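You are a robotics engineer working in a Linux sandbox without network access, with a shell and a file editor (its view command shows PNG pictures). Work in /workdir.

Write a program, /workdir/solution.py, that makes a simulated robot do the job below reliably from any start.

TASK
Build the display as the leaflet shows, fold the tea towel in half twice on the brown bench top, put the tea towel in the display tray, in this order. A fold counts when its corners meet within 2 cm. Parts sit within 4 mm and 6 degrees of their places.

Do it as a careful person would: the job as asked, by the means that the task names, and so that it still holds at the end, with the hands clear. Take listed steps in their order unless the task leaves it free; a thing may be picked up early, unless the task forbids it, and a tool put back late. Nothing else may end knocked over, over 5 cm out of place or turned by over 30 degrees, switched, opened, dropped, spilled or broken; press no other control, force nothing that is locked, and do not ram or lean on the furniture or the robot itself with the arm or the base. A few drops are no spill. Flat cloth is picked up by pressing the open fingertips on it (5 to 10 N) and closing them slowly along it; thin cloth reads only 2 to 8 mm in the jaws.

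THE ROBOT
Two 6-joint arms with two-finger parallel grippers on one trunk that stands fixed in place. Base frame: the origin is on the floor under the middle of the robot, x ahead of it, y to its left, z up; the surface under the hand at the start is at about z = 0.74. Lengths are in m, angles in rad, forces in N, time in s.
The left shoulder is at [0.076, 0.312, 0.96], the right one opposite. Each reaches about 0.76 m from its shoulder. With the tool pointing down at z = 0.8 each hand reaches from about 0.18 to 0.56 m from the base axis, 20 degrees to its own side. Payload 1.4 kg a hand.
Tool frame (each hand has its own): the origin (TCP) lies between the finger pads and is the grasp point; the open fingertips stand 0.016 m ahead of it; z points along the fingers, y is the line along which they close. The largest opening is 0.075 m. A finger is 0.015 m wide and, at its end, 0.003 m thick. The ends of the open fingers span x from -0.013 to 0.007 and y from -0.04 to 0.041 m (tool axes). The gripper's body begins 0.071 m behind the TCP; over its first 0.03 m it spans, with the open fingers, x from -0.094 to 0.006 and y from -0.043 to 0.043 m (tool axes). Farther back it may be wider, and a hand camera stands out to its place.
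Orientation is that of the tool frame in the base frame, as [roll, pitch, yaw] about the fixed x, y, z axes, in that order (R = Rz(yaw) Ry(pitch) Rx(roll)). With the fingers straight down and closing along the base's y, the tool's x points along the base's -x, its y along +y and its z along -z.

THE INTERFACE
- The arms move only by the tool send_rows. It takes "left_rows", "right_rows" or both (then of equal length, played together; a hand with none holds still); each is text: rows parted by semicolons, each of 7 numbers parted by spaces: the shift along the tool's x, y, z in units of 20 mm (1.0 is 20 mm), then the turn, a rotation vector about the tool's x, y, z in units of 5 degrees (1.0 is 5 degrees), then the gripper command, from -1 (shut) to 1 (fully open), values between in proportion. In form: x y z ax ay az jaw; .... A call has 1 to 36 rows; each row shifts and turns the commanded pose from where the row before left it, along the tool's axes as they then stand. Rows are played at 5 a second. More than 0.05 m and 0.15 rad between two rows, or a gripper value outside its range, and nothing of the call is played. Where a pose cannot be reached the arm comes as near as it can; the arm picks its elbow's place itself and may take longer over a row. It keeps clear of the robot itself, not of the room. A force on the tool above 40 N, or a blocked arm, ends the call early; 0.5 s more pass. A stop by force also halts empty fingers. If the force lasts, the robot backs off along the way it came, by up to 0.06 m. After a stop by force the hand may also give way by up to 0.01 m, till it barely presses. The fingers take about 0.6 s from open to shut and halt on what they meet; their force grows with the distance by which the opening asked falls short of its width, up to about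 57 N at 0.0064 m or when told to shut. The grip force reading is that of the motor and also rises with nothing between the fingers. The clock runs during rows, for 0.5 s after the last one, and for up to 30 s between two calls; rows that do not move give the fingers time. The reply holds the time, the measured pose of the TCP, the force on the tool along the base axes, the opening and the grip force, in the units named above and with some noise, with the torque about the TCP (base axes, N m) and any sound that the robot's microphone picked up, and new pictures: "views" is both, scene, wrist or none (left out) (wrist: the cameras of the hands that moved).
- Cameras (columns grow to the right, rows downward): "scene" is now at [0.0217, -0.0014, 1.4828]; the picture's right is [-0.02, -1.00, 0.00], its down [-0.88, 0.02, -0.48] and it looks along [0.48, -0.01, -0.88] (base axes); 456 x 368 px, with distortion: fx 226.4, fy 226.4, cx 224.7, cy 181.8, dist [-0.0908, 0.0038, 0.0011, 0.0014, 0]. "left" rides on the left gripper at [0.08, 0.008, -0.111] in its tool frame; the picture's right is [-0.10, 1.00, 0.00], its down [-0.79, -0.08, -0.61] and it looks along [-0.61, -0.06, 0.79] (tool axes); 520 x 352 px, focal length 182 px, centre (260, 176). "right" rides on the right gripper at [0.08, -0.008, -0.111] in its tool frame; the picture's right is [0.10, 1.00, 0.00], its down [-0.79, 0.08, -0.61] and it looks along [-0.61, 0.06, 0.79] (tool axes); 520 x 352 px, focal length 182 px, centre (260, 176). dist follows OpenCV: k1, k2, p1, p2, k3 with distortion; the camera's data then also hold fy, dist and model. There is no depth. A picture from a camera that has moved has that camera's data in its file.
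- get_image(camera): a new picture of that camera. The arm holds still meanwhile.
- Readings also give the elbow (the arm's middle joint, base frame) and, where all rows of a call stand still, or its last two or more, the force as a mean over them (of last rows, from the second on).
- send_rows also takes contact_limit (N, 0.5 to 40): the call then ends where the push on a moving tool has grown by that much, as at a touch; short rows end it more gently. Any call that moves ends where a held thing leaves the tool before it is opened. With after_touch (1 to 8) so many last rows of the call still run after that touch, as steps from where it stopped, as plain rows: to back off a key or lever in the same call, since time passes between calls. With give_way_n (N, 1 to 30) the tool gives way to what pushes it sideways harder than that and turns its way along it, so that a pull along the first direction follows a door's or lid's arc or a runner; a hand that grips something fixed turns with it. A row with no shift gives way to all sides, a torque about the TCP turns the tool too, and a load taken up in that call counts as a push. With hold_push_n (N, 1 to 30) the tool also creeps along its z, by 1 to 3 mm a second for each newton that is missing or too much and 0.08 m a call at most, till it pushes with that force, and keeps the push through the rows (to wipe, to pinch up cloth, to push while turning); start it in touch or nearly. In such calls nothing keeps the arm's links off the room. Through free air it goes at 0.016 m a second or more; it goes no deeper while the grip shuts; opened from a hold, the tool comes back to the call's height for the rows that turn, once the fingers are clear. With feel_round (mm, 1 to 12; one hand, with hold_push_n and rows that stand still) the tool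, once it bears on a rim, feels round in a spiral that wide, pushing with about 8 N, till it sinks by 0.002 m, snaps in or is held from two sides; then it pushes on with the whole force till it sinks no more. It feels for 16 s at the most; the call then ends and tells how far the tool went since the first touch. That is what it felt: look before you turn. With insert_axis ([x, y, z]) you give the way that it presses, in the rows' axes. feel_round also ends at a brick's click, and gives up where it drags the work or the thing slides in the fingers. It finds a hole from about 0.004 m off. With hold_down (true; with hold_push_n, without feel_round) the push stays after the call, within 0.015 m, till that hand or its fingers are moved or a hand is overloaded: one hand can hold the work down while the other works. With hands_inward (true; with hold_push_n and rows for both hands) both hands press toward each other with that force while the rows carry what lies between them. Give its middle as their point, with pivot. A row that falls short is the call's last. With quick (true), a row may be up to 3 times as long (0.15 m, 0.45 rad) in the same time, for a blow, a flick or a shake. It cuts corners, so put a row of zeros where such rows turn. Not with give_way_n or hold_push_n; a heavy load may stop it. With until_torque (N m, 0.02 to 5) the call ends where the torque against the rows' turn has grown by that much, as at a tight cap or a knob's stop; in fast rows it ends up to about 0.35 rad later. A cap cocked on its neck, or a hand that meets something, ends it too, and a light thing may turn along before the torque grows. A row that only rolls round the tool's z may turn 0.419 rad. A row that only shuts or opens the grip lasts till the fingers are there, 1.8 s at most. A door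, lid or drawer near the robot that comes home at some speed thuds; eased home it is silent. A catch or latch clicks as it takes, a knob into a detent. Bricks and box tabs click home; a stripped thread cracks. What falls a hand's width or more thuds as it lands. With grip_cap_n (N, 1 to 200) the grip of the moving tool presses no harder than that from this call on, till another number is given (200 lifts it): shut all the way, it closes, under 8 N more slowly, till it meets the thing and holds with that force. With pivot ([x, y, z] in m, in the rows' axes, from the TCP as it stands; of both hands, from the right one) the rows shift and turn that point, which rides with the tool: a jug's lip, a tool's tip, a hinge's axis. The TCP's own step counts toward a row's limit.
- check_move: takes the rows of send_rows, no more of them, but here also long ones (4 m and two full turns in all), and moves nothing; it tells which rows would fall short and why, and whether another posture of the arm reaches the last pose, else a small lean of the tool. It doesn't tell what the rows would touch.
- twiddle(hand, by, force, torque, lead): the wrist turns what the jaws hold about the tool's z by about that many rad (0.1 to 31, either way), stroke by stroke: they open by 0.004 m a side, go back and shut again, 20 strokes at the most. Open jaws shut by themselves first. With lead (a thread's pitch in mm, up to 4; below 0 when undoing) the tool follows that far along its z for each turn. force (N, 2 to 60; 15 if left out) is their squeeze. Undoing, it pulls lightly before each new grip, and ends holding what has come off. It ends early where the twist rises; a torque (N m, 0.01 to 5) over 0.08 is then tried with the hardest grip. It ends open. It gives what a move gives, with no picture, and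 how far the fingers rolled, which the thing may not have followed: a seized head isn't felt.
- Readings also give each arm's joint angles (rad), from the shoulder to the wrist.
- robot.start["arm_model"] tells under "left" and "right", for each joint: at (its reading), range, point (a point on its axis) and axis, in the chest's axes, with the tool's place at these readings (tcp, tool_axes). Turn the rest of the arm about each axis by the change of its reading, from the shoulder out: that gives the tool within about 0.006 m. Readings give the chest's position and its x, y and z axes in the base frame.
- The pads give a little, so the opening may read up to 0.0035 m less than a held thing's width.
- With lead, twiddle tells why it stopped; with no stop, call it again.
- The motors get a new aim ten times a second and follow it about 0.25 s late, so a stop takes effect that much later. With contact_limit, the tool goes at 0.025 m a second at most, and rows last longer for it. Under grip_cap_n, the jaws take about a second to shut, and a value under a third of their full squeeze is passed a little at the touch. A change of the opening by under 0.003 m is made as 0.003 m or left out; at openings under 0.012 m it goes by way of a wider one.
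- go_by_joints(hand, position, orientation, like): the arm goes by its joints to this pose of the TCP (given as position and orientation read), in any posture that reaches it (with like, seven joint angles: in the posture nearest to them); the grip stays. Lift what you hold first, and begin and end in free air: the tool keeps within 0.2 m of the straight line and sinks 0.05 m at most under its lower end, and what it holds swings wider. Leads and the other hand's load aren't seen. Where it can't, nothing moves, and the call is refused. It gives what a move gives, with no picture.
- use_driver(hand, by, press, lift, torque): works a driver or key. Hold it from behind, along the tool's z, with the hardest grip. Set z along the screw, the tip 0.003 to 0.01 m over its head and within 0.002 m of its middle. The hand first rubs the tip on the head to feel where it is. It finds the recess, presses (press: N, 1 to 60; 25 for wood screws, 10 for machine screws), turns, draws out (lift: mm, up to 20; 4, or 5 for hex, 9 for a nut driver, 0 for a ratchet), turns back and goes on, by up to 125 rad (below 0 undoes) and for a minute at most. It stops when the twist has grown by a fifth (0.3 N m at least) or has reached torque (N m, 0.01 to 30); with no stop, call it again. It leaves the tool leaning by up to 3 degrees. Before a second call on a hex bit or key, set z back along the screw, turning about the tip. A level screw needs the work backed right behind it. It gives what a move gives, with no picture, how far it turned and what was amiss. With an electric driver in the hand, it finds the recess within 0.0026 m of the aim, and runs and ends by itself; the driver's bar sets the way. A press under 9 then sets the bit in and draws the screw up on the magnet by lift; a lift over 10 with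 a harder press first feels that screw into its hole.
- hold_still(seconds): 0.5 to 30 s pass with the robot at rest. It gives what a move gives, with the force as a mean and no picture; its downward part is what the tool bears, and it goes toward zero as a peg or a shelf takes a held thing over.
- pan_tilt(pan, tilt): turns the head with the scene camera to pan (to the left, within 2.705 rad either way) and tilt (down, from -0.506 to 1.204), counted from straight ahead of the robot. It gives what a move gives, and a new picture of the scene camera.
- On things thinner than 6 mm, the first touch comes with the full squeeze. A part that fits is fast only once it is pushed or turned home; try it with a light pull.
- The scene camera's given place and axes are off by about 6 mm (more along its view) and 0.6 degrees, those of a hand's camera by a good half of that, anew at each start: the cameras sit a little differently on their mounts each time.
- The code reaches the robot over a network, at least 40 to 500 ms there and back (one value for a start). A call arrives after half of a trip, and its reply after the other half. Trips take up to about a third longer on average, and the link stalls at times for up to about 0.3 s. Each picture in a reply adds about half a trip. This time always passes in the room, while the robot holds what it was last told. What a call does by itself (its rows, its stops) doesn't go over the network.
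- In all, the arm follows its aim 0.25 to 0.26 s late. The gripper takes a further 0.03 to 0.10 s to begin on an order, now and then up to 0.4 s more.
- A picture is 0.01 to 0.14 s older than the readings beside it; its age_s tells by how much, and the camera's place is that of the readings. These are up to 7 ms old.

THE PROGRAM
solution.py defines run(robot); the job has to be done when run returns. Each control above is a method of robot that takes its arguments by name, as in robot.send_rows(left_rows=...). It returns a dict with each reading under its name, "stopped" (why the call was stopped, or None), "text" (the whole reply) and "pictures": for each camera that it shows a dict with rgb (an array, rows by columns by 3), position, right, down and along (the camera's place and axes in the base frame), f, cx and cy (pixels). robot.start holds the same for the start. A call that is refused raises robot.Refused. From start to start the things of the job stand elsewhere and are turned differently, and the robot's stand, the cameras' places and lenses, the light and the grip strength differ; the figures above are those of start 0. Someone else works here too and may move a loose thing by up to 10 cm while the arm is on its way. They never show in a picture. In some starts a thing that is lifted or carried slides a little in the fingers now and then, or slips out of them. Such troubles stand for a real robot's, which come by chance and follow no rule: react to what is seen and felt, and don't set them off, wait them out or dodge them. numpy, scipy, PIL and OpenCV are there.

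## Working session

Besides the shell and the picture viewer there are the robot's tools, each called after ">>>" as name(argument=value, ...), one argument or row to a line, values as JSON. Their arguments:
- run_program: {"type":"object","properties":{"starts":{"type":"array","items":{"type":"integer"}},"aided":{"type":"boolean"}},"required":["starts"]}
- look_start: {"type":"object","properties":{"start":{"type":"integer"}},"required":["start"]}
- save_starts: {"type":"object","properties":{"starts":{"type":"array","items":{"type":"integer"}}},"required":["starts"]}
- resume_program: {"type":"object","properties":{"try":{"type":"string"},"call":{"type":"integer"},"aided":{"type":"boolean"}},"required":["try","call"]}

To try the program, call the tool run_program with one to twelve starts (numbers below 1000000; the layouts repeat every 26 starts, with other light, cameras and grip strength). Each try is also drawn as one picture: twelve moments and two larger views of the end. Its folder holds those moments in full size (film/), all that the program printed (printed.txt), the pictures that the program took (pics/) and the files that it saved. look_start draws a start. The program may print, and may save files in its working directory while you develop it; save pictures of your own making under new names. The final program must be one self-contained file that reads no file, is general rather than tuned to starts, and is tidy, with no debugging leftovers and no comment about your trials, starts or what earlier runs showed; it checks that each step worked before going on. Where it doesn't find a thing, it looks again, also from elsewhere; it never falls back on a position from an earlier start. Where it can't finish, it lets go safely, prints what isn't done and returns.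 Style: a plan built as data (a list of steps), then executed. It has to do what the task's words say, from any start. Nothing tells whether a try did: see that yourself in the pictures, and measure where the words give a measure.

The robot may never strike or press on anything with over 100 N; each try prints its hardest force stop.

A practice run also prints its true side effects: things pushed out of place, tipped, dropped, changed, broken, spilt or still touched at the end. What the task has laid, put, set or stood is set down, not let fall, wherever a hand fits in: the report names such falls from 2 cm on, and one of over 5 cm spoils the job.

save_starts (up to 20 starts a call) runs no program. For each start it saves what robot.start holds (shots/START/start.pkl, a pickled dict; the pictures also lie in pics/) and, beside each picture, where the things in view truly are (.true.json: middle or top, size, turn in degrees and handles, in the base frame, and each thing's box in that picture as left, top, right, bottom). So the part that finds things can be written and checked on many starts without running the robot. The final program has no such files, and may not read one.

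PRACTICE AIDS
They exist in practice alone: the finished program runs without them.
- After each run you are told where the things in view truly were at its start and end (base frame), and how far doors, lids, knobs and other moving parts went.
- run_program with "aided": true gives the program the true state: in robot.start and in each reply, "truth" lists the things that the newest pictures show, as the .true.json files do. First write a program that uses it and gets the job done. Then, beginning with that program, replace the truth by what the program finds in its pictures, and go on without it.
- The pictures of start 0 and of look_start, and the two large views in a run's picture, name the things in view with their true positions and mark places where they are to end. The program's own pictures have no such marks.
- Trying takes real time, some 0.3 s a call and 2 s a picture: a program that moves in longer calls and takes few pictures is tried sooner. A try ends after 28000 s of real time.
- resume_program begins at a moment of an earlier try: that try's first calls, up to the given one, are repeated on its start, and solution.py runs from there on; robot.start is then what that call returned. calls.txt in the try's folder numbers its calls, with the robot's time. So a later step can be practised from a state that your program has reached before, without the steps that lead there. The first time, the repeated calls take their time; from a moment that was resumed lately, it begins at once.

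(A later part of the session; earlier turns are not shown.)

```bash
cd /workdir && cat src/a_kin.py src/h_rig.py src/j_moves.py
```

```text
import time
from functools import cache
from itertools import islice, product

import cv2
import numpy as np
from scipy import ndimage
from scipy.spatial import ConvexHull
from scipy.spatial.transform import Rotation

UP = np.array([0.0, 0.0, 1.0])
SIDE = {"left": -1.0, "right": 1.0}
Q_LOW = np.array([-2.583, -1.535, 0.035, -1.535, 0.035, -2.059])
Q_HIGH = np.array([3.019, 2.059, 3.054, 1.535, 3.106, 2.059])
TOOL_AT_ZERO = np.array([[0.0, 0, 1], [0, 1, 0], [-1, 0, 0]])
WRIST_TO_TCP = np.array([0.044, 0.0, 0.1663])
UPPER, FORE, FORE_BEND, WRIST = 0.264, 0.25224, 0.24017, 0.074


def unit(v):
    v = np.asarray(v, float)
    return v / np.linalg.norm(v)


def rot(v):
    return cv2.Rodrigues(np.asarray(v, float))[0]


def rotvec(R):
    return Rotation.from_matrix(R).as_rotvec()


def rx(a):
    c, s = np.cos(a), np.sin(a)
    return np.array([[1, 0, 0], [0, c, -s], [0, s, c]])


def ry(a):
    c, s = np.cos(a), np.sin(a)
    return np.array([[c, 0, s], [0, 1, 0], [-s, 0, c]])


def rz(a):
    c, s = np.cos(a), np.sin(a)
    return np.array([[c, -s, 0], [s, c, 0], [0, 0, 1]])


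def pose(p=(0, 0, 0), R=None):
    T = np.eye(4)
    T[:3, 3] = p
    if R is not None:
        T[:3, :3] = R
    return T


def inv(T):
    return pose(-T[:3, :3].T @ T[:3, 3], T[:3, :3].T)


def apply(T, pts):
    return np.asarray(pts, float) @ T[:3, :3].T + T[:3, 3]


def shifted(T, d):
    return pose(T[:3, 3] + d, T[:3, :3])


def wrap(a):
    return (a + np.pi) % (2 * np.pi) - np.pi


def tool_axes(heading, tilt=0.0):
    """Fingers down, the camera looking along `heading`; `tilt` swings the fingers that way."""
    return rz(heading) @ ry(np.pi / 2 - tilt) @ TOOL_AT_ZERO


def arm_base(side):
    return np.array([0.06, -0.3 * SIDE[side], 0.96])


def links(side, q):
    """Shoulder, elbow, wrist joint, wrist centre and the tool's pose for six joint angles."""
    s = SIDE[side]
    A = rz(s * q[0])
    shoulder = arm_base(side) + A[:, 0] * 0.02
    elbow = shoulder + A @ np.array([np.sin(q[1]), 0, np.cos(q[1])]) * UPPER
    a = q[1] + q[2] - FORE_BEND
    joint = elbow + A @ np.array([np.sin(a), 0, np.cos(a)]) * FORE
    B = A @ ry(q[1] + q[2] + q[3] - np.pi / 2)
    centre = joint + B[:, 0] * WRIST
    R = B @ rz(-s * (q[4] - np.pi / 2)) @ rx(s * q[5]) @ TOOL_AT_ZERO
    return shoulder, elbow, joint, centre, pose(centre + R @ WRIST_TO_TCP, R)


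def fk(side, q):
    return links(side, q)[4]


def ik(side, T):
    """Elbow-up joint angles for a tool pose, or None where the arm is too short."""
    s = SIDE[side]
    R = T[:3, :3]
    w = T[:3, 3] - R @ WRIST_TO_TCP - arm_base(side)
    azimuth = np.arctan2(w[1], w[0])
    M = rz(-azimuth) @ R @ TOOL_AT_ZERO.T
    pitch = np.arctan2(-M[2, 0], M[0, 0])
    yaw = np.arcsin(np.clip(M[1, 0], -1, 1))
    roll = np.arctan2(-M[1, 2], M[1, 1])
    r = np.hypot(w[0], w[1]) - 0.02 - WRIST * np.cos(pitch)
    z = w[2] + WRIST * np.sin(pitch)
    c = (r * r + z * z - UPPER ** 2 - FORE ** 2) / (2 * UPPER * FORE)
    if abs(c) > 1:
        return None
    bend = np.arccos(c)
    q1 = np.arctan2(r, z) - np.arctan2(FORE * np.sin(bend), UPPER + FORE * np.cos(bend))
    q2 = bend + FORE_BEND
    return np.array([s * azimuth, q1, q2, pitch + np.pi / 2 - q1 - q2, np.pi / 2 - s * yaw, s * roll])


def blend(A, B, t):
    R = rot(rotvec(B[:3, :3] @ A[:3, :3].T) * t) @ A[:3, :3]
    return pose(A[:3, 3] + (B[:3, 3] - A[:3, 3]) * t, R)


def gap(A, B):
    """Distance and angle between two poses."""
    return np.linalg.norm(A[:3, 3] - B[:3, 3]), np.linalg.norm(rotvec(A[:3, :3].T @ B[:3, :3]))


def line(A, B, stride=0.025, turn=0.1):
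    d, a = gap(A, B)
    n = max(1, int(np.ceil(max(d / stride, a / turn))))
    return [blend(A, B, (k + 1) / n) for k in range(n)]


def heading_of(v):
    return np.arctan2(v[1], v[0])


OPENING = 0.075
DEAD_BAND = np.radians([[-0.53, -1.45, -0.9, -0.9, -0.7, -0.7], [0.5, 1.2, 0.6, 0.7, 0.6, 0.65]])
BACKLASH = np.radians([0.16, 0, 0, 0, 0, 0])
STIFFNESS = np.array([80.0, 80, 80, 15, 10, 10])
SLACK = spread(1.5, 0.35)


class Trouble(Exception):
    """A step did not work out."""


def jaw_for(width):
    return float(np.clip(2 * width / OPENING - 1, -1, 1))


def motor_pose(reply, side):
    return pose(reply[side + "_position"], Rotation.from_euler("xyz", reply[side + "_orientation"]).as_matrix())


def joint_readings(reply, side):
    """The six joint angles, taken from the tool's pose where that gives them more finely."""
    q = np.delete(np.array(reply[side + "_joint angles"], float), 2)
    finer = ik(side, motor_pose(reply, side))
    return finer if finer is not None and np.abs(finer - q).max() < 0.004 else q


class Arm:
    """One arm: what its motors report, the aim that it was last given, and its calibrated frames."""

    def __init__(self, side, belief, start):
        self.side, self.belief = side, belief
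        self.joints = Joints(belief, side, joint_readings(start, side))
        self.hand = Frame(belief, self.joints, pose(), SLACK)
        mount = inv(motor_pose(start, side)) @ stated_pose(start["pictures"][side])
        self.camera = Frame(belief, self.hand, mount, spread(3.0, 0.4))
        self.aim, self.aim_known, self.jaw, self.holding = self.q, True, 1.0, 0.0
        self.band, self.way, self.turned = DEAD_BAND.copy(), np.zeros(6), self.q
        self.read(start)

    @property
    def q(self):
        return self.joints.q

    @property
    def tool(self):
        return self.hand.T

    def read(self, reply):
        """Takes new readings; the farther the arm has gone, the less is known of its slack."""
        motors = joint_readings(reply, self.side)
        q = self.turned = np.clip(self.turned, motors - BACKLASH, motors + BACKLASH)
        gone = np.linalg.norm(q - self.q)
        if gone > 0.003:
            keep = np.exp(-gone / 0.7)
            self.hand.local = blend(pose(), self.hand.local, keep)
            self.belief.forget(self.hand, SLACK * (1.02 - keep ** 2), keep)
        self.joints.q = q
        self.width = reply[self.side + "_gripper_width"]
        self.force = np.array(reply[self.side + "_contact_force"])

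    def solve(self, T):
        """The motor readings at which the tool truly stands at T, or None."""
        q = ik(self.side, inv(self.joints.parent.T) @ T @ inv(self.hand.local))
        return None if q is None else q - self.joints.local

    def need(self, T):
        """The motor readings for a pose, or for one a little nearer where the arm is too short."""
        for nearer in np.arange(0, 0.025, 0.002):
            q = self.solve(shifted(T, unit(arm_base(self.side) - T[:3, 3]) * nearer))
            if q is not None:
                return q
        raise Trouble(f"the {self.side} arm cannot reach {T[:3, 3].round(3)}")

    def pressing(self, T, point, force):
        """The joint angles to aim at, so that the tool, held up at T by a touch at a point, presses with this force."""
        q, local = self.need(T), apply(inv(T), point)
        levers = np.array([apply(self.tool_at(q + turn), local) - apply(self.tool_at(q), local) for turn in np.eye(6) * 1e-5])
        return q + levers @ force / 1e-5 / STIFFNESS

    def ease(self, T):
        """How far (rad) the arm stays from its limits and from full stretch with the tool at T."""
        q = self.solve(T)
        if q is None:
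            return -1.0
        return min((q - Q_LOW).min(), (Q_HIGH - q).min(), 0.5 * (q[2] - FORE_BEND - 0.15))

    def comfort(self, T):
        """Rates a pose: higher away from the limits and with a straighter wrist."""
        ease = self.ease(T)
        return ease if ease < 0 else min(ease, 0.35) - 0.05 * np.abs(self.solve(T)[4:] - (np.pi / 2, 0)).sum()

    def tool_at(self, q):
        return self.joints.parent.T @ fk(self.side, q + self.joints.local) @ self.hand.local

    def solids(self, q, width):
        """The hand's and the links' solids at these joint angles; the upper arm comes last."""
        base = self.joints.parent.T
        return (hand_solids(self.side, self.tool_at(q), width)
                + [(s, base @ T) for s, T in link_solids(self.side, q + self.joints.local)])

    def aims_for(self, qs):
        """Aims that lead each joint by its friction band, so that the arm itself follows qs."""
        aims, here, self.way = [], self.q, np.zeros(6)
        idle = np.radians(0.12)
        lead = np.clip(self.aim - self.q, self.band[0] + idle, self.band[1] - idle)
        for q in qs:
            going = np.abs(q - here) > np.radians(0.07)
            way = np.where(going, np.sign(q - here), self.way)
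            self.way, self.turned = way, np.where(way != self.way, here, self.turned)
            here = np.where(going, q, here)
            aim = here + np.where(self.way == 0, lead, np.where(self.way > 0, self.band[1], self.band[0]))
            aims.append(np.clip(aim, Q_LOW + 0.005, Q_HIGH - 0.005))
        return aims

    def learn(self):
        """After a move through free air, the lead of each joint that was to move shows its band's edge."""
        for edge, way in enumerate((-1, 1)):
            change = np.where(self.way == way, self.aim - self.q - self.band[edge], 0)
            self.band[edge] += change
            self.band[1 - edge] += 0.4 * change
        self.band = np.clip(self.band, DEAD_BAND - np.radians(0.9), DEAD_BAND + np.radians(0.9))


class Rig:
    """Both arms and the calls that move them."""

    def __init__(self, robot, belief):
        self.robot = robot
        self.arm = {side: Arm(side, belief, robot.start) for side in SIDE}
        self.stopped, self.text = None, ""

    def take(self, reply):
        for arm in self.arm.values():
            arm.read(reply)
        self.stopped, self.text = reply["stopped"], reply["text"]
        return reply

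    def rows_for(self, aims, jaws):
        """Joint aims and jaw commands, cut into steps that the robot accepts."""
        count = max(len(a) for a in aims.values())
        tracks, rows = {}, {side: [] for side in aims}
        for side, a in aims.items():
            arm = self.arm[side]
            j = list(jaws.get(side, [arm.jaw]))
            tracks[side] = [np.r_[arm.aim, arm.jaw]] + [np.r_[a[min(k, len(a) - 1)], j[min(k, len(j) - 1)]]
                                                        for k in range(count)]
        for k in range(count):
            gaps = [gap(fk(side, t[k]), fk(side, t[k + 1])) for side, t in tracks.items()]
            parts = 1 + int(max(max(d / 0.042, a / 0.13) for d, a in gaps))
            for side, t in tracks.items():
                rows[side] += list(np.linspace(t[k], t[k + 1], parts + 1)[1:])
        return rows

    def play(self, aims, jaws=None, **options):
        """Sends joint aims, one list per arm. Returns whether all of them were played."""
        rows = self.rows_for(aims, jaws or {})
        for first in range(0, len(rows[next(iter(rows))]), 36):
            text = {}
            for side in rows:
                poses = [fk(side, self.arm[side].aim)] + [fk(side, row) for row in rows[side][first:first + 36]]
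                lines = []
                for A, B, row in zip(poses, poses[1:], rows[side][first:]):
                    D = inv(A) @ B
                    numbers = [*(D[:3, 3] / 0.02), *(rotvec(D[:3, :3]) / np.radians(5)), np.clip(row[6], -1, 1)]
                    lines.append(" ".join(f"{v:.5f}" for v in numbers))
                text[side + "_rows"] = "; ".join(lines)
            self.take(self.robot.send_rows(**text, **options))
            for side in rows:
                arm, last = self.arm[side], rows[side][first:first + 36][-1]
                arm.aim, arm.jaw = last[:6], last[6]
                if self.stopped or "hold_push_n" in options:
                    arm.aim, arm.aim_known = arm.q, False
            if self.stopped:
                return False
        return True

    def resync(self, side):
        """Gives the arm its own place as its aim, after a call that left the aim unknown."""
        arm = self.arm[side]
        q, M = arm.q, fk(side, arm.q)
        angles = Rotation.from_matrix(M[:3, :3]).as_euler("xyz")
        self.take(self.robot.go_by_joints(hand=side, position=M[:3, 3].tolist(), orientation=angles.tolist(),
                                          like=np.insert(q, 2, 0.0).tolist()))
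        arm.aim, arm.aim_known, arm.band = q, True, DEAD_BAND.copy()

    def track(self, paths, jaws=None, free=True, **options):
        """Moves the arms through lists of joint angles; `free` says that they touch nothing."""
        aims = {side: self.arm[side].aims_for(qs) for side, qs in paths.items()}
        done = self.play({side: a + a[-1:] for side, a in aims.items()}, jaws, **options)
        if done and free:
            for side in paths:
                self.arm[side].learn()
        return done

    def follow(self, paths, **options):
        """Moves the tools through lists of poses."""
        return self.track({side: [self.arm[side].need(T) for T in poses] for side, poses in paths.items()}, **options)

    def move(self, side, T, stride=0.02, turn=0.1, **options):
        return self.follow({side: line(self.arm[side].tool, T, stride, turn)}, **options)

    def settle(self, goals, within=0.001, tries=4):
        """Corrects small misses of the tools in free air."""
        for _ in range(tries):
            off = {side: [T] for side, T in goals.items() if np.dot(gap(self.arm[side].tool, T), (1, 0.06)) > within}
            if not off:
                return
            self.follow(off)

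    def set_jaws(self, widths, rows=1, rest=3, **options):
        jaws = {s: np.linspace(self.arm[s].jaw, jaw_for(w), rows + 1)[1:] for s, w in widths.items()}
        return self.play({s: [self.arm[s].aim] * (rows + rest) for s in widths}, jaws, **options)


OTHER = {"left": "right", "right": "left"}
SIGHT = np.array([-np.sin(0.26), 0, np.cos(0.26)])
EYE = np.array([0.08, 0, -0.111])


def viewpoint(target, distance, heading, tilt, aside=0.0):
    """The tool pose at which the hand's camera sees a target just past the fingers, or to one side of them."""
    R = tool_axes(heading, tilt)
    return pose(target - R @ SIGHT * distance, rz(aside) @ R) @ pose(-EYE)


def drawn_back(T, distance):
    return T @ pose([0, 0, -distance])


def grow_trees(start, goal, passable):
    """Joint angles that lead from start to goal, found by growing a tree from each end; or None."""
    rng, trees = np.random.default_rng(0), [[[start]], [[goal]]]
    low = np.maximum(np.minimum(start, goal) - 0.8, Q_LOW + (0.05, 0.05, 0.45, 0.05, 0.05, 0.05))
    high = np.minimum(np.maximum(start, goal) + 0.8, Q_HIGH - 0.05)

    def nearest(tree, q):
        return min(tree, key=lambda branch: np.linalg.norm((branch[-1] - q) * (3, 3, 2, 1, 1, 0.7)))

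    for k in range(500):
        aim = rng.uniform(low, high)
        branch = nearest(trees[k % 2], aim)
        q = branch[-1] + (aim - branch[-1]) * rng.uniform(0.05, 0.5)
        if passable(branch[-1], q):
            trees[k % 2].append(branch + [q])
            other = nearest(trees[1 - k % 2], q)
            if passable(q, other[-1]):
                way, stops = (branch + [q] + other[::-1])[::1 - 2 * (k % 2)], [start]
                while len(way) > 1:
                    way = way[next((j for j in range(len(way) - 1, 1, -1) if passable(way[0], way[j])), 1):]
                    stops.append(way[0])
                return stops
    return None


class Mover:
    """Moves the arms through the room without touching what is known to be there."""

    def __init__(self, world):
        self.world, self.rig, self.arm = world, world.rig, world.arm
        self.care = 1.0

    def held(self, side):
        return [thing for thing in self.world.things if thing.parent is self.arm[side].hand]

    def obstacles(self, side, ignore=(), other_arm=True):
        other, held = self.arm[OTHER[side]], self.held(side)
        things = [s for thing in self.world.things if thing not in ignore and thing not in held for s in thing.solids]
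        return things + BENCH + BEAM + (other.solids(other.q, other.width) if other_arm else [])

    def room(self, side, q, obstacles, width=None, enough=0.03, load=True):
        """The least distance of the arm, and what it holds, from the obstacles at these joint angles."""
        arm = self.arm[side]
        solids = arm.solids(q, arm.width if width is None else width)
        held = [s for thing in self.held(side) if load for s in placed(thing.shape.solids, arm.tool_at(q) @ thing.local)]
        return min(clearance(solids[:-1] + held, obstacles, enough), clearance(solids[:-3] + held, solids[-1:], enough))

    def fits(self, side, T, obstacles, margin, ease=0.1, **options):
        """Whether a pose keeps its margins to obstacles and limits; both shrink with `care` when a plan is hard to find."""
        arm, margin = self.arm[side], max(margin * self.care, 0.0005)
        return arm.ease(T) > ease * self.care and self.room(side, arm.solve(T), obstacles, enough=margin, **options) >= margin

    def within_reach(self, side, T):
        """The pose, drawn in toward the shoulder as far as needed."""
        inward = unit((arm_base(side) - T[:3, 3]) * (1, 1, 0))
        for _ in range(20):
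            if self.arm[side].ease(T) > 0.1:
                break
            T = shifted(T, inward * 0.015)
        return T

    def route(self, side, T):
        """A clear way to a pose, as joint angles, or None."""
        arm, obstacles = self.arm[side], self.obstacles(side)
        ends, poses = [arm.q, arm.need(T)], [arm.tool, T]
        rooms = [self.room(side, q, obstacles) for q in ends]

        def steps(a, b):
            count = 1 + int(max(gap(arm.tool_at(a), arm.tool_at(b))[0] / 0.025, np.abs(b - a).max() / 0.1))
            return list(np.linspace(a, b, count + 1)[1:])

        def clear(q):
            away = [np.dot(gap(arm.tool_at(q), P), (1, 0.05)) for P in poses]
            need = min(margin, *(room - 0.003 + 12 * margin * d for room, d in zip(rooms, away)))
            return self.room(side, q, obstacles, enough=max(need, 0.001)) >= need

        def passable(a, b):
            path = steps(a, b)
            return all(clear(q) for q in path[3::4] + path[1::4] + path[::2])

        for margin in (0.025, 0.012):
            stops = None
            for lifts in ((), (0.04, 0.04), (0.1, 0.03), (0.03, 0.1), (0.1, 0.1), (0.17, 0.17)):
                detour = [self.within_reach(side, shifted(P, UP * lift)) for P, lift in zip(poses, lifts)]
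                if all(arm.ease(P) > 0.02 for P in detour):
                    way = [ends[0], *map(arm.solve, detour), ends[1]]
                    if all(map(passable, way, way[1:])):
                        stops = way
                        break
            stops = stops or grow_trees(*ends, passable)
            if stops:
                return [q for a, b in zip(stops, stops[1:]) for q in steps(a, b)]
        return None

    def go(self, side, T):
        """Goes to a pose through free air."""
        if not self.arm[side].aim_known:
            self.rig.resync(side)
        path = self.route(side, T)
        if path is None:
            raise Trouble(f"no clear way for the {side} arm")
        before = path[-2] if len(path) > 1 else self.arm[side].q
        path[-1:] = [before + (path[-1] - before) * share for share in (0.6, 0.9, 1.0)]
        if not self.rig.track({side: path}):
            raise Trouble(f"the {side} arm was stopped: {self.rig.stopped}")

    def park(self, side):
        """Takes a hand out to its own side, clear of the head's view."""
        self.go(side, pose([0.36, -0.56 * SIDE[side], 1.1], tool_axes(-0.35 * SIDE[side], 1.3)))

    def make_way(self, side, place):
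        """Parks a hand that is near a place where the other one is to work."""
        if np.linalg.norm((self.arm[side].tool[:3, 3] - place)[:2]) < 0.35:
            self.park(side)

    def viewpoints(self, side, target, wishes, more_obstacles=()):
        """Clear poses near the wished (distance, heading from the shoulder's, tilt) that look at a target."""
        outward, obstacles = heading_of(target - arm_base(side)), self.obstacles(side) + list(more_obstacles)
        for distance, heading, tilt in wishes:
            for more in (0, 0.04, 0.08, 0.14):
                T = self.within_reach(side, viewpoint(target, distance + more, outward + heading, tilt + more))
                if self.fits(side, T, obstacles, 0.03):
                    yield T
                    break
```

```bash
cd /workdir && cat src/i_world.py src/k_survey.py
```

```text
STANDING = spread(np.array([12, 12, 0.3]), np.array([0.05, 0.05, 6]))
UNEVEN = spread(np.array([2, 2, 1]), np.array([1.5, 1.5, 3]))
SEATED = spread(np.array([0.5, 0.4, 0.4]), np.array([1.2, 1.2, 1.2]))
JAW_SHADE = slabs((-0.06, 0.005, -0.02, 0.02, -0.06), (-0.06, 0.005, -0.02, 0.02, 0.016))
FINGERTIP = np.array([0.0047, 0.002, 0.0164])
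CHECK, STRIPE = 0.046, 0.015
FACING = np.array([[1.0, 0, 0], [0, 1, 0], [-1, 0, 0], [0, -1, 0]])


class Thing(Frame):
    """A rigid thing in the room."""

    def __init__(self, belief, name, shape):
        super().__init__(belief, None, pose(), STANDING)
        self.name, self.shape, self.known, self.play = name, shape, False, STANDING

    def put(self, parent, T, doubt, play):
        """Believes the thing to be at T, fixed to a parent; `play` is how far it may come to shift there."""
        self.reset(parent, T, doubt)
        self.known, self.play = True, play

    @property
    def solids(self):
        return placed(self.shape.solids, self.T) if self.known else []

    @property
    def middle(self):
        return apply(self.T, self.shape.middle)

    @property
    def corners(self):
        return apply(self.T, self.shape.corners)


def doubt_about(point, R, doubt, T):
    """A doubt given about a point along the axes R, in the axes of a thing at T."""
    A = np.linalg.solve(twist_map(T), twist_map(pose(point, R)))
    return A @ doubt @ A.T


def on_bench(T, rest=pose()):
    """The pose near T at which a thing lies flat on the bench, in one of its ways to rest."""
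    flat = pose(UP * BENCH_Z, rz(heading_of(T[:3, :3] @ rest[0, :3]))) @ rest
    return shifted(flat, (T - flat)[:3, 3] * (1, 1, 0))


class Sighting:
    """Points of a frame and the pixels at which they were seen."""

    def __init__(self, points, uv):
        self.points, self.uv = np.repeat(points, 2, 0), np.repeat(uv, 2, 0)
        self.normals, self.weights = np.tile(np.eye(2), (len(uv), 1)), np.full(2 * len(uv), 1 / 0.4 ** 2)


class Outline:
    """The towel as it lies: a rectangle on the bench, and the points at which its sides were last seen."""

    def __init__(self, T, size):
        self.T, self.size, self.seen = T, np.array(size, float), [np.zeros((0, 3))] * 4

    @property
    def middle(self):
        return self.T[:3, 3]

    @property
    def corners(self):
        return apply(self.T, lattice((-0.5, 0.5), (-0.5, 0.5), (0, 0), (2, 2, 1)) * np.r_[self.size, 0])

    def bulge(self, side):
        """How far the middle of a side stands out beyond its ends."""
        P = apply(inv(self.T), self.seen[side])
        along = P @ FACING[side - 1] * 2 / self.size[1 - side % 2]
        return -np.polyfit(along, P @ FACING[side], 2)[0] if len(P) > 20 else 0.0

    def complete(self, size):
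        """Places a side that is hidden or hangs over the bench's edge by the opposite side and the towel's known size."""
        for k, out in enumerate(FACING):
            if len(self.seen[k]) < 0.6 * len(self.seen[k - 2]) and self.T[0, :3] @ out < -0.7:
                self.T = self.T @ pose(out * (size - self.size)[k % 2] / 2)
                self.size[k % 2] = size[k % 2]

    def fit(self, seen):
        """Moves the sides onto points that were seen on them; a side without any follows the opposite one."""
        side = np.concatenate([np.full(len(points), k) for k, points in enumerate(seen)])
        P, n = apply(inv(self.T), np.vstack(seen)), FACING[side]
        A, b = np.c_[np.eye(4)[side], np.cross(P, n)[:, 2]], (P * n).sum(1) - np.tile(self.size / 2, 2)[side]
        habit = np.array([[1, 0, 1, 0, 0], [0, 1, 0, 1, 0]])
        prior, weights = habit.T @ habit * 0.3 + np.eye(5) * 1e-4, np.ones(len(b))
        for width in (0.01, 0.005, 0.003, 0.003):
            d = np.linalg.solve(A.T @ (A * weights[:, None]) + prior, A.T @ (b * weights))
            weights = 1 / (1 + ((A @ d - b) / width) ** 2)
        self.T = self.T @ pose(R=rz(-d[4])) @ pose([*(d[:2] - d[2:4]) / 2, 0])
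        self.size, self.seen = self.size + d[:2] + d[2:4], seen


class World:
    """What is known of the robot and the things around it, and how pictures add to that."""

    def __init__(self, robot):
        self.belief = Belief()
        self.rig = Rig(robot, self.belief)
        self.arm = self.rig.arm
        self.neck = Frame(self.belief, None, stated_pose(robot.start["pictures"]["scene"]), spread(0.5, 0.05))
        self.head = Frame(self.belief, self.neck, pose(), spread(np.array([6, 6, 10]), 0.6))
        self.things = [Thing(self.belief, name, shape) for name, shape in (
            ("leaflet", LEAFLET), ("tray", TRAY), ("post block", BLOCK), ("sign", SIGN), ("label", LABEL),
            ("hoop", HOOP), ("first post", POST), ("second post", POST))]
        self.leaflet, self.tray, self.block, self.sign, self.label, self.hoop, *self.posts = self.things
        self.towel, self.front, self.stripes, self.rail_votes = None, None, np.ones(2), 0.0

    def picture(self, camera):
        picture = self.rig.robot.get_image(camera=camera)["pictures"][camera]
        return View(picture, self.head if camera == "scene" else self.arm[camera].camera)

    def turn_head(self, pan, tilt):
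        picture = self.rig.take(self.rig.robot.pan_tilt(pan=pan, tilt=tilt))["pictures"]["scene"]
        self.neck.local = stated_pose(picture)
        return View(picture, self.head)

    def screens(self, view, thing=None):
        """Everything that can hide a thing in this view."""
        out = [(s, T, 0.001) for other in self.things if other is not thing for s, T in other.solids]
        out += [(s, T, 0.004) for s, T in BEAM[:1]]
        for arm in self.arm.values():
            if view.camera is arm.camera:
                out += [(s, T, 0.002) for s, T in fingers(arm.tool, arm.width) + placed(PALM, arm.tool)]
                if thing and thing.shape is POST and thing.parent is arm.hand:
                    out.append((JAW_SHADE, arm.tool, 0.0))
            else:
                out += [(s, T, 0.004) for s, T in arm.solids(arm.q, arm.width)]
        return out

    def sight_fingertips(self, side):
        """Calibrates where the hand's camera sits from its open fingertips before a light wall."""
        arm, view = self.arm[side], self.picture(side)
        tips = np.array([FINGERTIP * (1, s, 1) + (0, s * arm.width / 2, 0) for s in (-1, 1)])
        grey, found = view.rgb.mean(2), []
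        offsets = np.stack(np.meshgrid(*[np.arange(-14, 14, 0.25)] * 2), -1)
        for tip in tips:
            guess, back = view.project(apply(arm.tool, [tip, tip - (0.01, 0, 0.02)]))
            patch = sample(grey, guess + offsets)
            labels, _ = ndimage.label(patch < (np.percentile(patch, 3) + np.percentile(patch, 70)) / 2)
            finger = offsets[labels == 1 + np.bincount(labels.ravel(), minlength=2)[1:].argmax()]
            if not len(finger):
                return False
            reach = finger @ unit(guess - back)
            found.append(guess + finger[reach > reach.max() - 0.6].mean(0))
        return self.belief.fuse(view, arm.hand, Sighting(tips, np.array(found)), 20)

    def see(self, view, thing):
        """Refines the pose of a thing near where it is believed. Returns whether it was recognised, None if hidden."""
        shape, screens = thing.shape, self.screens(view, thing)
        shown, whole = (len(in_sight(view, shape, thing.T, some)[0]) for some in (screens, []))
        if not thing.known or shown < max(15, 0.3 * whole):
            return None
        if shape is HOOP and abs(unit(thing.middle - view.T[:3, 3]) @ thing.T[:3, 1]) < 0.3:
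            return None
        doubt = self.belief.between(thing, view.camera) + spread(0.7, 0.4)
        match = max((Match(view, shape, anneal(view, shape, thing.T, 2 * doubt, screens, stages), doubt, screens)
                     for stages in (FINE, COARSE)), key=lambda match: match.merit)
        if match.quality < 0.75:
            wide = doubt + thing.play
            moved = Match(view, shape, anneal(view, shape, thing.T, wide, screens), wide, screens)
            if moved.good and moved.merit > match.merit + 0.18:
                self.belief.forget(thing, thing.play, 1.0)
                match = moved
        if match.good and not self.belief.fuse(view, thing, match, 35):
            self.belief.forget(thing, thing.play, 1.0)
            return self.belief.fuse(view, thing, match, 70)
        return match.good if match.count >= 15 else None

    def orient_tray(self, view):
        """Counts what a picture tells about which end of the tray has the rail, and turns the belief if need be."""
        tray, screens = self.tray, self.screens(view, self.tray)
        doubt = self.belief.between(tray, view.camera) + spread(np.array([3, 10, 0.5]), np.array([0.2, 0.2, 1]))
        kept, turned = (Match(view, TRAY, anneal(view, TRAY, T, doubt, screens), doubt, screens)
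                        for T in (tray.T, tray.T @ pose([0, -0.012, 0], rz(np.pi))))
        self.rail_votes += kept.merit - turned.merit
        if self.rail_votes < 0:
            tray.put(None, on_bench(turned.T), STANDING, STANDING)
            self.rail_votes *= -1
            self.see(view, tray)

    def seeds(self, view, thing, rest, near, radius):
        """Spots on the bench where the picture has the colour of a thing that rests this way."""
        shape, cell = thing.shape, 0.005
        z = BENCH_Z + apply(rest, shape.middle)[2]
        xs, ys = np.arange(0.12, 0.95, cell), np.arange(-0.85, 0.85, cell)
        P = np.stack(np.meshgrid(xs, ys, [z], indexing="ij"), -1).reshape(-1, 3)
        uv = view.project(P)
        tint, blue = (sample(view.tint(colour), uv) * view.shows(uv) for colour in (shape.colour, "blue"))
        size = 0.15 * np.ptp(shape.corners, axis=0).max() / cell
        blobs = (ndimage.gaussian_filter((tint - blue).reshape(len(xs), -1), size)
                 - 1.8 * ndimage.gaussian_filter(tint.reshape(len(xs), -1), 4 * size))
        peaks = ((blobs == ndimage.maximum_filter(blobs, 7)) & (blobs > 0.02)).ravel()
        peaks = np.nonzero(peaks & (np.linalg.norm(P[:, :2] - near[:2], axis=1) < radius))[0]
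        peaks = peaks[~hidden(view.T[:3, 3], P[peaks], self.screens(view, thing))]
        return P[peaks[np.argsort(-blobs.ravel()[peaks])[:10]]]

    def find(self, view, thing, near, radius, any_way=False, seeds=None):
        """Searches a part of the bench for a thing. Returns whether it was found."""
        shape, screens, guesses = thing.shape, self.screens(view, thing), []
        size = np.ptp(shape.corners, axis=0).max()
        shifts = lattice((-0.12 * size, 0.12 * size), (-0.12 * size, 0.12 * size), (0, 0), (7, 7, 1))
        for rest in shape.rests if any_way else shape.rests[:1]:
            for seed in self.seeds(view, thing, rest, near, radius) if seeds is None else seeds:
                tries = []
                for yaw in np.radians(np.arange(0, 360, 12)):
                    T = pose(R=rz(yaw)) @ rest
                    T = shifted(T, seed - apply(T, shape.middle))
                    scores = rate(view, shape, T, np.c_[shifts @ T[:3, :3], 0 * shifts], screens, 2.0)
                    tries.append((scores.max(), shifted(T, shifts[scores.argmax()]), rest))
                guesses += sorted(tries, key=lambda guess: -guess[0])[:3]
        best, others = None, [s for other in self.things if other is not thing and not other.parent for s in other.solids]
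        for _, T, rest in sorted(guesses, key=lambda guess: -guess[0])[:6]:
            play = doubt_about(apply(T, shape.middle), np.eye(3), STANDING + any_way * UNEVEN, T)
            doubt = play + doubt_about(apply(T, shape.middle), np.eye(3), spread(np.array([30 * size] * 2 + [2]), 0.6), T)
            T = anneal(view, shape, T, doubt, screens)
            for start in [T] + [T @ pose([0, y, 0], rz(np.pi)) for y in (0, -0.024) if shape is TRAY]:
                match = Match(view, shape, start, doubt, screens)
                if match.good and match.score > 0.8 and (best is None or match.score > best[0].score) and (
                        any_way or clearance(placed(shape.solids, match.T), others) > -0.004):
                    best = match, on_bench(match.T, rest), play
        if best is None:
            return False
        thing.put(None, best[1], best[2], best[2])
        self.belief.fuse(view, thing, best[0])
        return True

    def cloth_map(self, view, cell):
        """The bench from above: places, how blue each one is, and whether the picture shows it."""
        xs, ys = np.arange(0.1, 0.9, cell), np.arange(-0.8, 0.7, cell)
        P = np.stack(np.meshgrid(xs, ys, [BENCH_Z + 0.002], indexing="ij"), -1)[:, :, 0]
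        uv = view.project(P)
        shown = view.shows(uv)
        shown[shown] = ~hidden(view.T[:3, 3], P[shown], self.screens(view))
        return P, uv, shown

    def find_towel(self, view):
        """Finds the towel's rough outline as the largest patch with its blue in it, near where it is expected."""
        P, uv, shown = self.cloth_map(view, 0.004)
        blue = (sample(view.tint("blue"), uv) > 0.6) & shown
        pale = ndimage.binary_opening((sample(view.tones(), uv)[..., 0] > 0.33) & shown)
        labels, count = ndimage.label(pale & ndimage.binary_dilation(blue, iterations=4))
        away = np.linalg.norm(P[blue] - (self.towel.middle if self.towel else (0.42, 0, BENCH_Z)), axis=1)
        votes = np.bincount(labels[blue], np.exp(-(away / 0.35) ** 2), count + 2)[1:]
        if votes.max() < 200:
            return False
        middle, size, turn = cv2.minAreaRect(P[labels == 1 + votes.argmax()][:, :2].astype(np.float32))
        quarters = round((turn - (np.degrees(heading_of(self.towel.T[:3, 0])) if self.towel else 90)) / 90)
        before = self.towel
        self.towel = Outline(pose([*middle, BENCH_Z], rz(np.radians(turn - 90 * quarters))), size[::1 - 2 * (quarters % 2)])
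        self.trace_towel(view)
        if before:
            self.towel.complete(before.size)
        else:
            self.front = self.towel.corners[:, 0].min() - 0.025
        return True

    def read_stripes(self, view):
        """Notes to which side of the flat towel's middle the stripe lies, along the axis that runs across the picture."""
        axis = np.abs(self.towel.T[1, :2]).argmax()
        self.stripes[axis] = np.sign(self.stripe(view, self.towel.T @ pose(R=rz(axis * np.pi / 2)), 0.12, 0.1) or 1)

    def stripe(self, view, T, length=CHECK, width=0.02):
        """How far along x the towel's nearest light stripe lies from the origin of a frame on it; None if unseen."""
        local = lattice((-length, length), (-width, width), (0.004, 0.004), (90, 15, 1))
        P = apply(T, local)
        uv = view.project(P)
        shown = view.shows(uv) & ~hidden(view.T[:3, 3], P, self.screens(view))
        angles = local[shown, :1] * 2 * np.pi / CHECK * (1, 2, 3)
        terms = np.c_[np.cos(angles), np.sin(angles), np.ones(len(angles))]
        fit = np.linalg.lstsq(terms, -sample(view.tones(), uv)[shown, 0], rcond=None)[0]
        if shown.mean() < 0.3 or np.hypot(fit[0], fit[3]) < 0.06:
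            return None
        return np.arctan2(fit[3], fit[0]) * CHECK / (2 * np.pi)

    def cloth_edge(self, view, T, half, out, reach=0.03):
        """Points at which the cloth ends, sought across a line that runs to either side of a frame's y axis."""
        count = int(half / 0.0025)
        P = apply(T, lattice((-half, half), (out - reach, out + reach), (0, 0), (count, int(reach / 0.0005), 1)))
        P = P.reshape(-1, count, 3).swapaxes(0, 1)
        uv = view.project(P)
        shown = view.shows(uv)
        shown[shown] = ~hidden(view.T[:3, 3], P[shown], self.screens(view))
        cloth = np.clip((sample(view.tones(), uv)[..., 0] - 0.3) / 0.15, -1, 1) * shown
        ends = np.clip(np.cumsum(cloth, 1).argmax(1), 8, P.shape[1] - 10)
        return np.array([(row[k] + row[k + 1]) / 2 for row, tone, k in zip(P, cloth, ends)
                         if tone[k - 8:k].mean() > 0.6 and tone[k + 2:k + 9].mean() < -0.6]).reshape(-1, 3)

    def trace_towel(self, view):
        """Refines the towel's outline from its edges in a picture."""
        towel = self.towel
        seen = [self.cloth_edge(view, towel.T @ pose(UP * 0.002, rz((k - 1) * np.pi / 2)), towel.size[1 - k % 2] / 2 - 0.008,
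                                towel.size[k % 2] / 2) for k in range(4)]
        if sum(map(len, seen)) > 10:
            towel.fit(seen)


CALIBRATION_VIEWS = [(0.3, 0, 0.6), (0.27, 0.9, 0.35), (0.27, 0, -0.15), (0.27, -0.9, 0.35), (0.24, 0, 0.2)]
BLOCK_PLACES = (0.05, -0.06, -0.015)


class Surveyor(Mover):
    """Looks for things and keeps track of them."""

    def look(self, camera, things):
        """Takes a picture and returns those of the things that it confirms."""
        view = self.world.picture(camera)
        return [thing for thing in things if self.world.see(view, thing)]

    def calibrate_cameras(self):
        self.rig.set_jaws({side: OPENING for side in SIDE})
        for side in SIDE:
            self.park(side)
            for turn in (0.3, -0.6, 0.9, None):
                if self.world.sight_fingertips(side):
                    break
                if turn is None:
                    raise Trouble(f"the {side} fingertips cannot be made out")
                self.go(side, self.arm[side].tool @ pose(R=rx(turn * 0.5) @ ry(0.1)))

    def fill_block(self, view):
        """Tells the block's ends apart by the hoop, and puts the hoop and the posts in their holes."""
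        world, block = self.world, self.world.block
        scores = [rate(view, HOOP, block.T @ pose([s * BLOCK_PLACES[0], 0, 0.004]), np.zeros((1, 6)), [], 1.2)[0]
                  for s in (1, -1)]
        if scores[1] > scores[0]:
            block.reset(None, block.T @ pose(R=rz(np.pi)), STANDING)
        for thing, x in zip([world.hoop, *world.posts], BLOCK_PLACES):
            thing.put(block, block.T @ pose([x, 0, 0.004]), SEATED, SEATED)

    def find_missing(self, view):
        world = self.world
        if world.towel is None and not world.find_towel(view):
            return
        middle = world.towel.middle
        if not world.leaflet.known:
            behind = lattice((0.28, 0.46), (-0.08, 0.08), (0.133, 0.133), (3, 3, 1)) + middle
            world.find(view, world.leaflet, middle, 1.0, seeds=behind)
        for thing in (world.tray, world.block, world.sign, world.label):
            if not thing.known and world.find(view, thing, middle, 0.72) and thing is world.block:
                self.fill_block(view)
        if world.tray.known:
            world.orient_tray(view)

    def missing(self):
        return [thing.name for thing in self.world.things[1:] if not thing.known] + ["towel"] * (self.world.towel is None)

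    def survey(self):
        """Finds everything with the head, or else with the hands' cameras."""
        world = self.world
        for pan in (0.0, 0.3, -0.3):
            self.find_missing(world.turn_head(pan, 1.1))
            if not self.missing():
                break
        if pan:
            world.turn_head(0.0, 1.1)
        for side in SIDE:
            for y in (0.45, 0.25) if self.missing() else ():
                for T in self.viewpoints(side, np.array([0.45, -SIDE[side] * y, BENCH_Z]), [(0.42, 0, 0.3)]):
                    self.go(side, T)
                    self.find_missing(world.picture(side))
        if self.missing():
            raise Trouble("not found: " + ", ".join(self.missing()))

    def calibrate_arm(self, side):
        """Looks at the things on one side from several postures, which shows the joints' offsets."""
        world = self.world
        things = [world.tray] if side == "right" else [world.block, world.sign, world.label, world.hoop, *world.posts]
        target = np.mean([thing.middle for thing in things[:4]], 0)
        good = 0
        for T in self.viewpoints(side, target, CALIBRATION_VIEWS):
            self.go(side, T)
            view = world.picture(side)
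            seen = [thing for thing in things if world.see(view, thing)]
            good += bool(seen)
            if world.tray in seen:
                world.orient_tray(view)
        if good < 2:
            raise Trouble(f"the {side} camera recognises too little")

    def confirm(self, camera, thing):
        """Makes sure in a new picture that a thing is where it is believed, or finds it close by."""
        world, view = self.world, self.world.picture(camera)
        hosts = [thing]
        while isinstance(hosts[0].parent, Thing):
            hosts.insert(0, hosts[0].parent)
        seen = [world.see(view, host) for host in hosts]
        if seen[0] is False and hosts[0].parent is None and not seen[-1]:
            before = hosts[0].T
            if world.find(view, hosts[0], hosts[0].middle, 0.16):
                if hosts[0] is not world.tray and hosts[0].T[:3, 0] @ before[:3, 0] < 0:
                    hosts[0].put(None, hosts[0].T @ pose(R=rz(np.pi)), STANDING, STANDING)
                seen = [world.see(view, host) for host in hosts]
        if seen[-1] is False:
            raise Trouble(f"the {thing.name} is not where it was")

    def locate(self, thing):
        """Makes sure with the head's camera, or else with a hand's, where a thing is."""
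        try:
            self.confirm("scene", thing)
        except Trouble:
            side = "left" if thing.middle[1] > -0.1 else "right"
            self.make_way(OTHER[side], thing.middle)
            for T in islice(self.viewpoints(side, thing.middle, CALIBRATION_VIEWS), 1):
                self.go(side, T)
            self.confirm(side, thing)
```

```bash
cd /workdir && cat src/l_grasps.py src/m_hands.py
```

```text
PAD = 0.011
X_AXIS, Y_AXIS = np.eye(3)[:2]


class Grasp:
    """A way to hold a shape: the tool's pose in the shape's frame, the width held, and how awkward it is."""

    def __init__(self, T, width, cost=0.0):
        self.T, self.width, self.cost = T, width, cost
        self.aim, self.opening = T, min(OPENING, width + 0.026)

    def askew(self, angle):
        """This grasp begun at an angle, for a thing that turns into it as the fingers shut."""
        grasp = Grasp(self.T, self.width, self.cost + 1.5 + abs(angle))
        grasp.aim, grasp.opening = pose(R=rz(angle)) @ self.T, 0.06
        return grasp


def fan(point, closing, approach, tilts, width, cost):
    """Grasps with the pads at a point and the camera to either side, tilted (degrees) about the closing line."""
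    out = []
    for y in (closing, -closing):
        for tilt in np.radians(tilts):
            z = rot(-y * tilt) @ approach
            T = pose(point - z * PAD, np.column_stack([np.cross(y, z), y, z]))
            out.append(Grasp(T, width, cost + 0.3 * (tilt - 0.05) ** 2))
    return out


def board_grasps(thickness, height, aside):
    """Across a board's faces from above, and across its height for when it lies flat."""
    out = [g for x in (0, -aside, aside)
           for g in fan((x, 0, height - 0.016), Y_AXIS, -UP, range(-45, 76, 15), thickness, 0.5 * bool(x))]
    return out + [g for x in (-aside, aside) for s in (-1, 1)
                  for g in fan((x, s * (thickness / 2 - 0.008), height / 2), UP, s * Y_AXIS, range(-30, 46, 15), height, 1.0)]


def all_grasps():
    label = board_grasps(0.012, 0.046, 0.022) + fan((0, 0, 0.03), X_AXIS, -UP, range(-30, 76, 15), 0.07, 2.0)
    post = [g for a in np.arange(12) * np.pi / 12 for z, tilts in ((0.097, (0, 30, 50, 70, 90, -90)), (0.06, (-55,)))
            for g in fan((0, 0, z), rz(a) @ X_AXIS, -UP, tilts, 2 * DOWEL, 0.0)]
    hoop = fan((0, 0, 0.057), X_AXIS, -UP, range(-90, 91, 15), 0.062, 0.4)
    for a in np.radians(np.arange(-90, 91, 22.5)):
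        hoop += fan(UP * 0.057 + ry(a) @ UP * 0.016, Y_AXIS, -ry(a) @ UP, (-20, 0, 20), 0.008, 0.15 * a * a)
    hoop += [g.askew(angle) for g in hoop if g.cost < 0.3 for angle in (-0.6, -0.35, 0.35, 0.6)]
    grasps = {LABEL: label, SIGN: board_grasps(0.02, 0.05, 0.035), POST: post, HOOP: hoop}
    return {shape: sorted((g for g in some if clearance(placed(PALM, g.T), placed(shape.solids, pose())) > 0.005),
                          key=lambda g: g.cost) for shape, some in grasps.items()}


GRASPS = all_grasps()
TRAY_GRASPS = [g for point, closing, width in
               [((x, y, 0.018), X_AXIS, 0.006) for x in (-0.1145, 0.1145) for y in (-0.08, 0, 0.07)]
               + [((x, -0.159, 0.018), Y_AXIS, 0.006) for x in (-0.05, 0.05)]
               for g in fan(point, closing, -UP, range(-30, 46, 15), width, 0.0)]


GRIPPED = spread(np.array([2.5, 0.4, 2.5]), np.array([1.2, 2.5, 1.2]))
SLIDING = spread(np.array([5, 0.4, 6]), np.array([2, 9, 2]))
LOOSE = 0.012


class Handler(Surveyor):
    """Picks things up, hands them over and sets them down."""

    def holder(self, thing):
        return next((side for side in SIDE if thing in self.held(side)), None)

    def can_hold(self, side, thing, grasp, T, margin=0.007, leaving=False):
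        """Whether a hand can come to a thing at T for this grasp, or else leave it there."""
        G, width = (grasp.T, min(OPENING, grasp.width + LOOSE)) if leaving else (grasp.aim, grasp.opening)
        poses = [drawn_back(T @ G, back) for back in (0, 0.04)]
        if min(self.arm[side].ease(P) for P in poses) < 0.1 * self.care:
            return False
        obstacles = self.obstacles(side, [thing], other_arm=False)
        return all(self.fits(side, P, obstacles, margin, width=width, load=False) for P in poses)

    def can_lift(self, side, T, height):
        return self.arm[side].ease(shifted(T, UP * height)) > 0.03

    def grip(self, side, thing, grasp):
        """Shuts the fingers on a thing, which from then on rides with the hand."""
        arm = self.arm[side]
        self.rig.set_jaws({side: 0.0}, rows=2 + int((grasp.opening - grasp.width) / 0.008))
        if not -0.005 < arm.width - grasp.width < 0.004:
            self.let_go(side, grasp.opening)
            raise Trouble(f"the {side} hand missed the {thing.name}")
        G = grasp.T @ inv(thing.T @ grasp.aim) @ arm.tool
        R = G[:3, :3]
        axis = np.cross(R[:, 1], grasp.T[:3, 1])
        G = pose(G[:3, 3] - grasp.T[:3, 1] * ((G[:3, 3] - grasp.T[:3, 3]) @ grasp.T[:3, 1]), rot(axis) @ R)
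        T, pads = arm.tool @ inv(G), apply(arm.tool, UP * PAD)
        thing.put(arm.hand, T, *(doubt_about(pads, arm.tool[:3, :3], doubt, T) for doubt in (GRIPPED, SLIDING)))
        arm.holding = arm.width

    def open_hand(self, side, opening=OPENING, rows=1):
        for _ in range(3):
            if abs(self.arm[side].width - opening) < 0.004 or self.rig.set_jaws({side: opening}, rows, 4 - rows // 2):
                return

    def let_go(self, side, opening, back=0.05):
        """Opens the fingers and draws the hand away from where it held."""
        arm = self.arm[side]
        self.open_hand(side, opening, 4)
        self.rig.move(side, drawn_back(arm.tool, back), 0.012, free=arm.aim_known)

    def come_to(self, side, thing, grasp):
        """Brings the open fingers round a thing, watching it on the way."""
        arm = self.arm[side]
        self.open_hand(side, grasp.opening)
        for _ in range(3):
            before = thing.T
            self.go(side, self.stand_off(side, before @ grasp.aim, 0.07))
            self.confirm(side, thing)
            if gap(before, thing.T)[0] < 0.015:
                break
        if not self.fits(side, thing.T @ grasp.aim, self.obstacles(side, [thing], False), 0, 0, width=grasp.opening):
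            raise Trouble(f"the {thing.name} is not to be had this way")
        self.rig.move(side, drawn_back(thing.T @ grasp.aim, 0.035), 0.012)
        self.confirm(side, thing)
        self.rig.settle({side: drawn_back(thing.T @ grasp.aim, 0.035)}, 0.0015 if grasp.opening < OPENING else 0.0007)
        self.rig.move(side, thing.T @ grasp.aim, 0.008)
        self.rig.settle({side: thing.T @ grasp.aim}, 0.0015, 2)

    def stand_off(self, side, T, farthest):
        """The pose drawn back along the fingers, as far as there is room."""
        obstacles = self.obstacles(side)
        poses = [drawn_back(T, back) for back in np.arange(farthest, 0.04, -0.01)]
        return next((P for P in poses if self.fits(side, P, obstacles, 0.006)), drawn_back(T, 0.04))

    def pick(self, side, thing, grasp):
        arm, height = self.arm[side], 0.04
        self.make_way(OTHER[side], thing.middle)
        self.come_to(side, thing, grasp)
        self.grip(side, thing, grasp)
        self.rig.move(side, shifted(arm.tool, UP * height), 0.006)
        self.check_hold(side, thing)

    def check_hold(self, side, thing):
        """Makes sure that a thing is still in the fingers, and sees how it sits there."""
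        if self.arm[side].width < self.arm[side].holding - 0.004:
            raise Trouble(f"the {thing.name} has left the fingers")
        self.look(side, [thing])

    def carry_to(self, side, thing, T):
        self.go(side, T @ inv(thing.local))
        self.check_hold(side, thing)

    def set_down(self, side, thing, T):
        arm = self.arm[side]
        self.make_way(OTHER[side], T[:3, 3])
        self.carry_to(side, thing, shifted(T, UP * 0.03))
        self.rig.move(side, shifted(T, UP * 0.008) @ inv(thing.local), 0.008)
        self.rig.settle({side: shifted(T, UP * 0.008) @ inv(thing.local)}, 0.0015, 2)
        self.rig.move(side, shifted(T, -UP * 0.006) @ inv(thing.local), 0.003, free=False)
        T, opening = shifted(T, (thing.T - T)[:3, 3] * (1, 1, 0)), min(OPENING, arm.width + 0.026)
        thing.put(None, T, *(doubt_about(T[:3, 3], np.eye(3), doubt, T) for doubt in (UNEVEN, STANDING + UNEVEN)))
        self.let_go(side, opening)
        self.look(side, [thing])

    def hands_clear(self, given, taken, margin):
        """Whether the right hand can come to, and the left one leave, a thing that both hold in these ways."""
        stages = ((0, given.width, 0, taken.opening), (0, given.opening, 0, taken.width),
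                  (0, given.width, 0.035, taken.opening), (0.035, given.opening, 0, taken.width))
        return all(clearance(hand_solids("left", drawn_back(given.T, a), wa),
                             hand_solids("right", drawn_back(taken.T, b), wb), margin) >= margin for a, wa, b, wb in stages)

    def meeting(self, thing, given, taken):
        """A pose in the air at which a thing can pass from the left hand to the right one, or None."""
        grasps, rated = {"left": given, "right": taken}, []
        for k, R in enumerate(Rotation.random(600, 0).as_matrix()):
            T = pose(np.array([0.34 + 0.04 * (k % 3), 0, 0.88 + 0.04 * (k % 2)]) - R @ thing.shape.middle, R)
            if all(self.arm[side].ease(T @ g.T) > 0.15 * self.care for side, g in grasps.items()):
                rated.append((sum(self.arm[side].comfort(T @ g.T) for side, g in grasps.items()) + 0.1 * R[2, 2], T))
        for _, T in sorted(rated, key=lambda entry: -entry[0])[:6]:
            if all(self.can_hold(side, thing, g, T, 0.025) for side, g in grasps.items()):
                left, right = (self.arm[s].solids(self.arm[s].solve(T @ g.T), g.opening) for s, g in grasps.items())
                if min(clearance(left[-4:], right), clearance(left, right[-4:])) > 0.012 + 0.013 * self.care:
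                    return T
        return None

    def hand_over(self, thing, taken, T):
        """Passes a thing from the left hand to the right one."""
        left = self.arm["left"]
        self.make_way("right", T[:3, 3])
        self.carry_to("left", thing, T)
        opening = min(OPENING, left.width + 0.026)
        self.come_to("right", thing, taken)
        self.grip("right", thing, taken)
        self.let_go("left", opening, 0.06)
        self.check_hold("right", thing)
```

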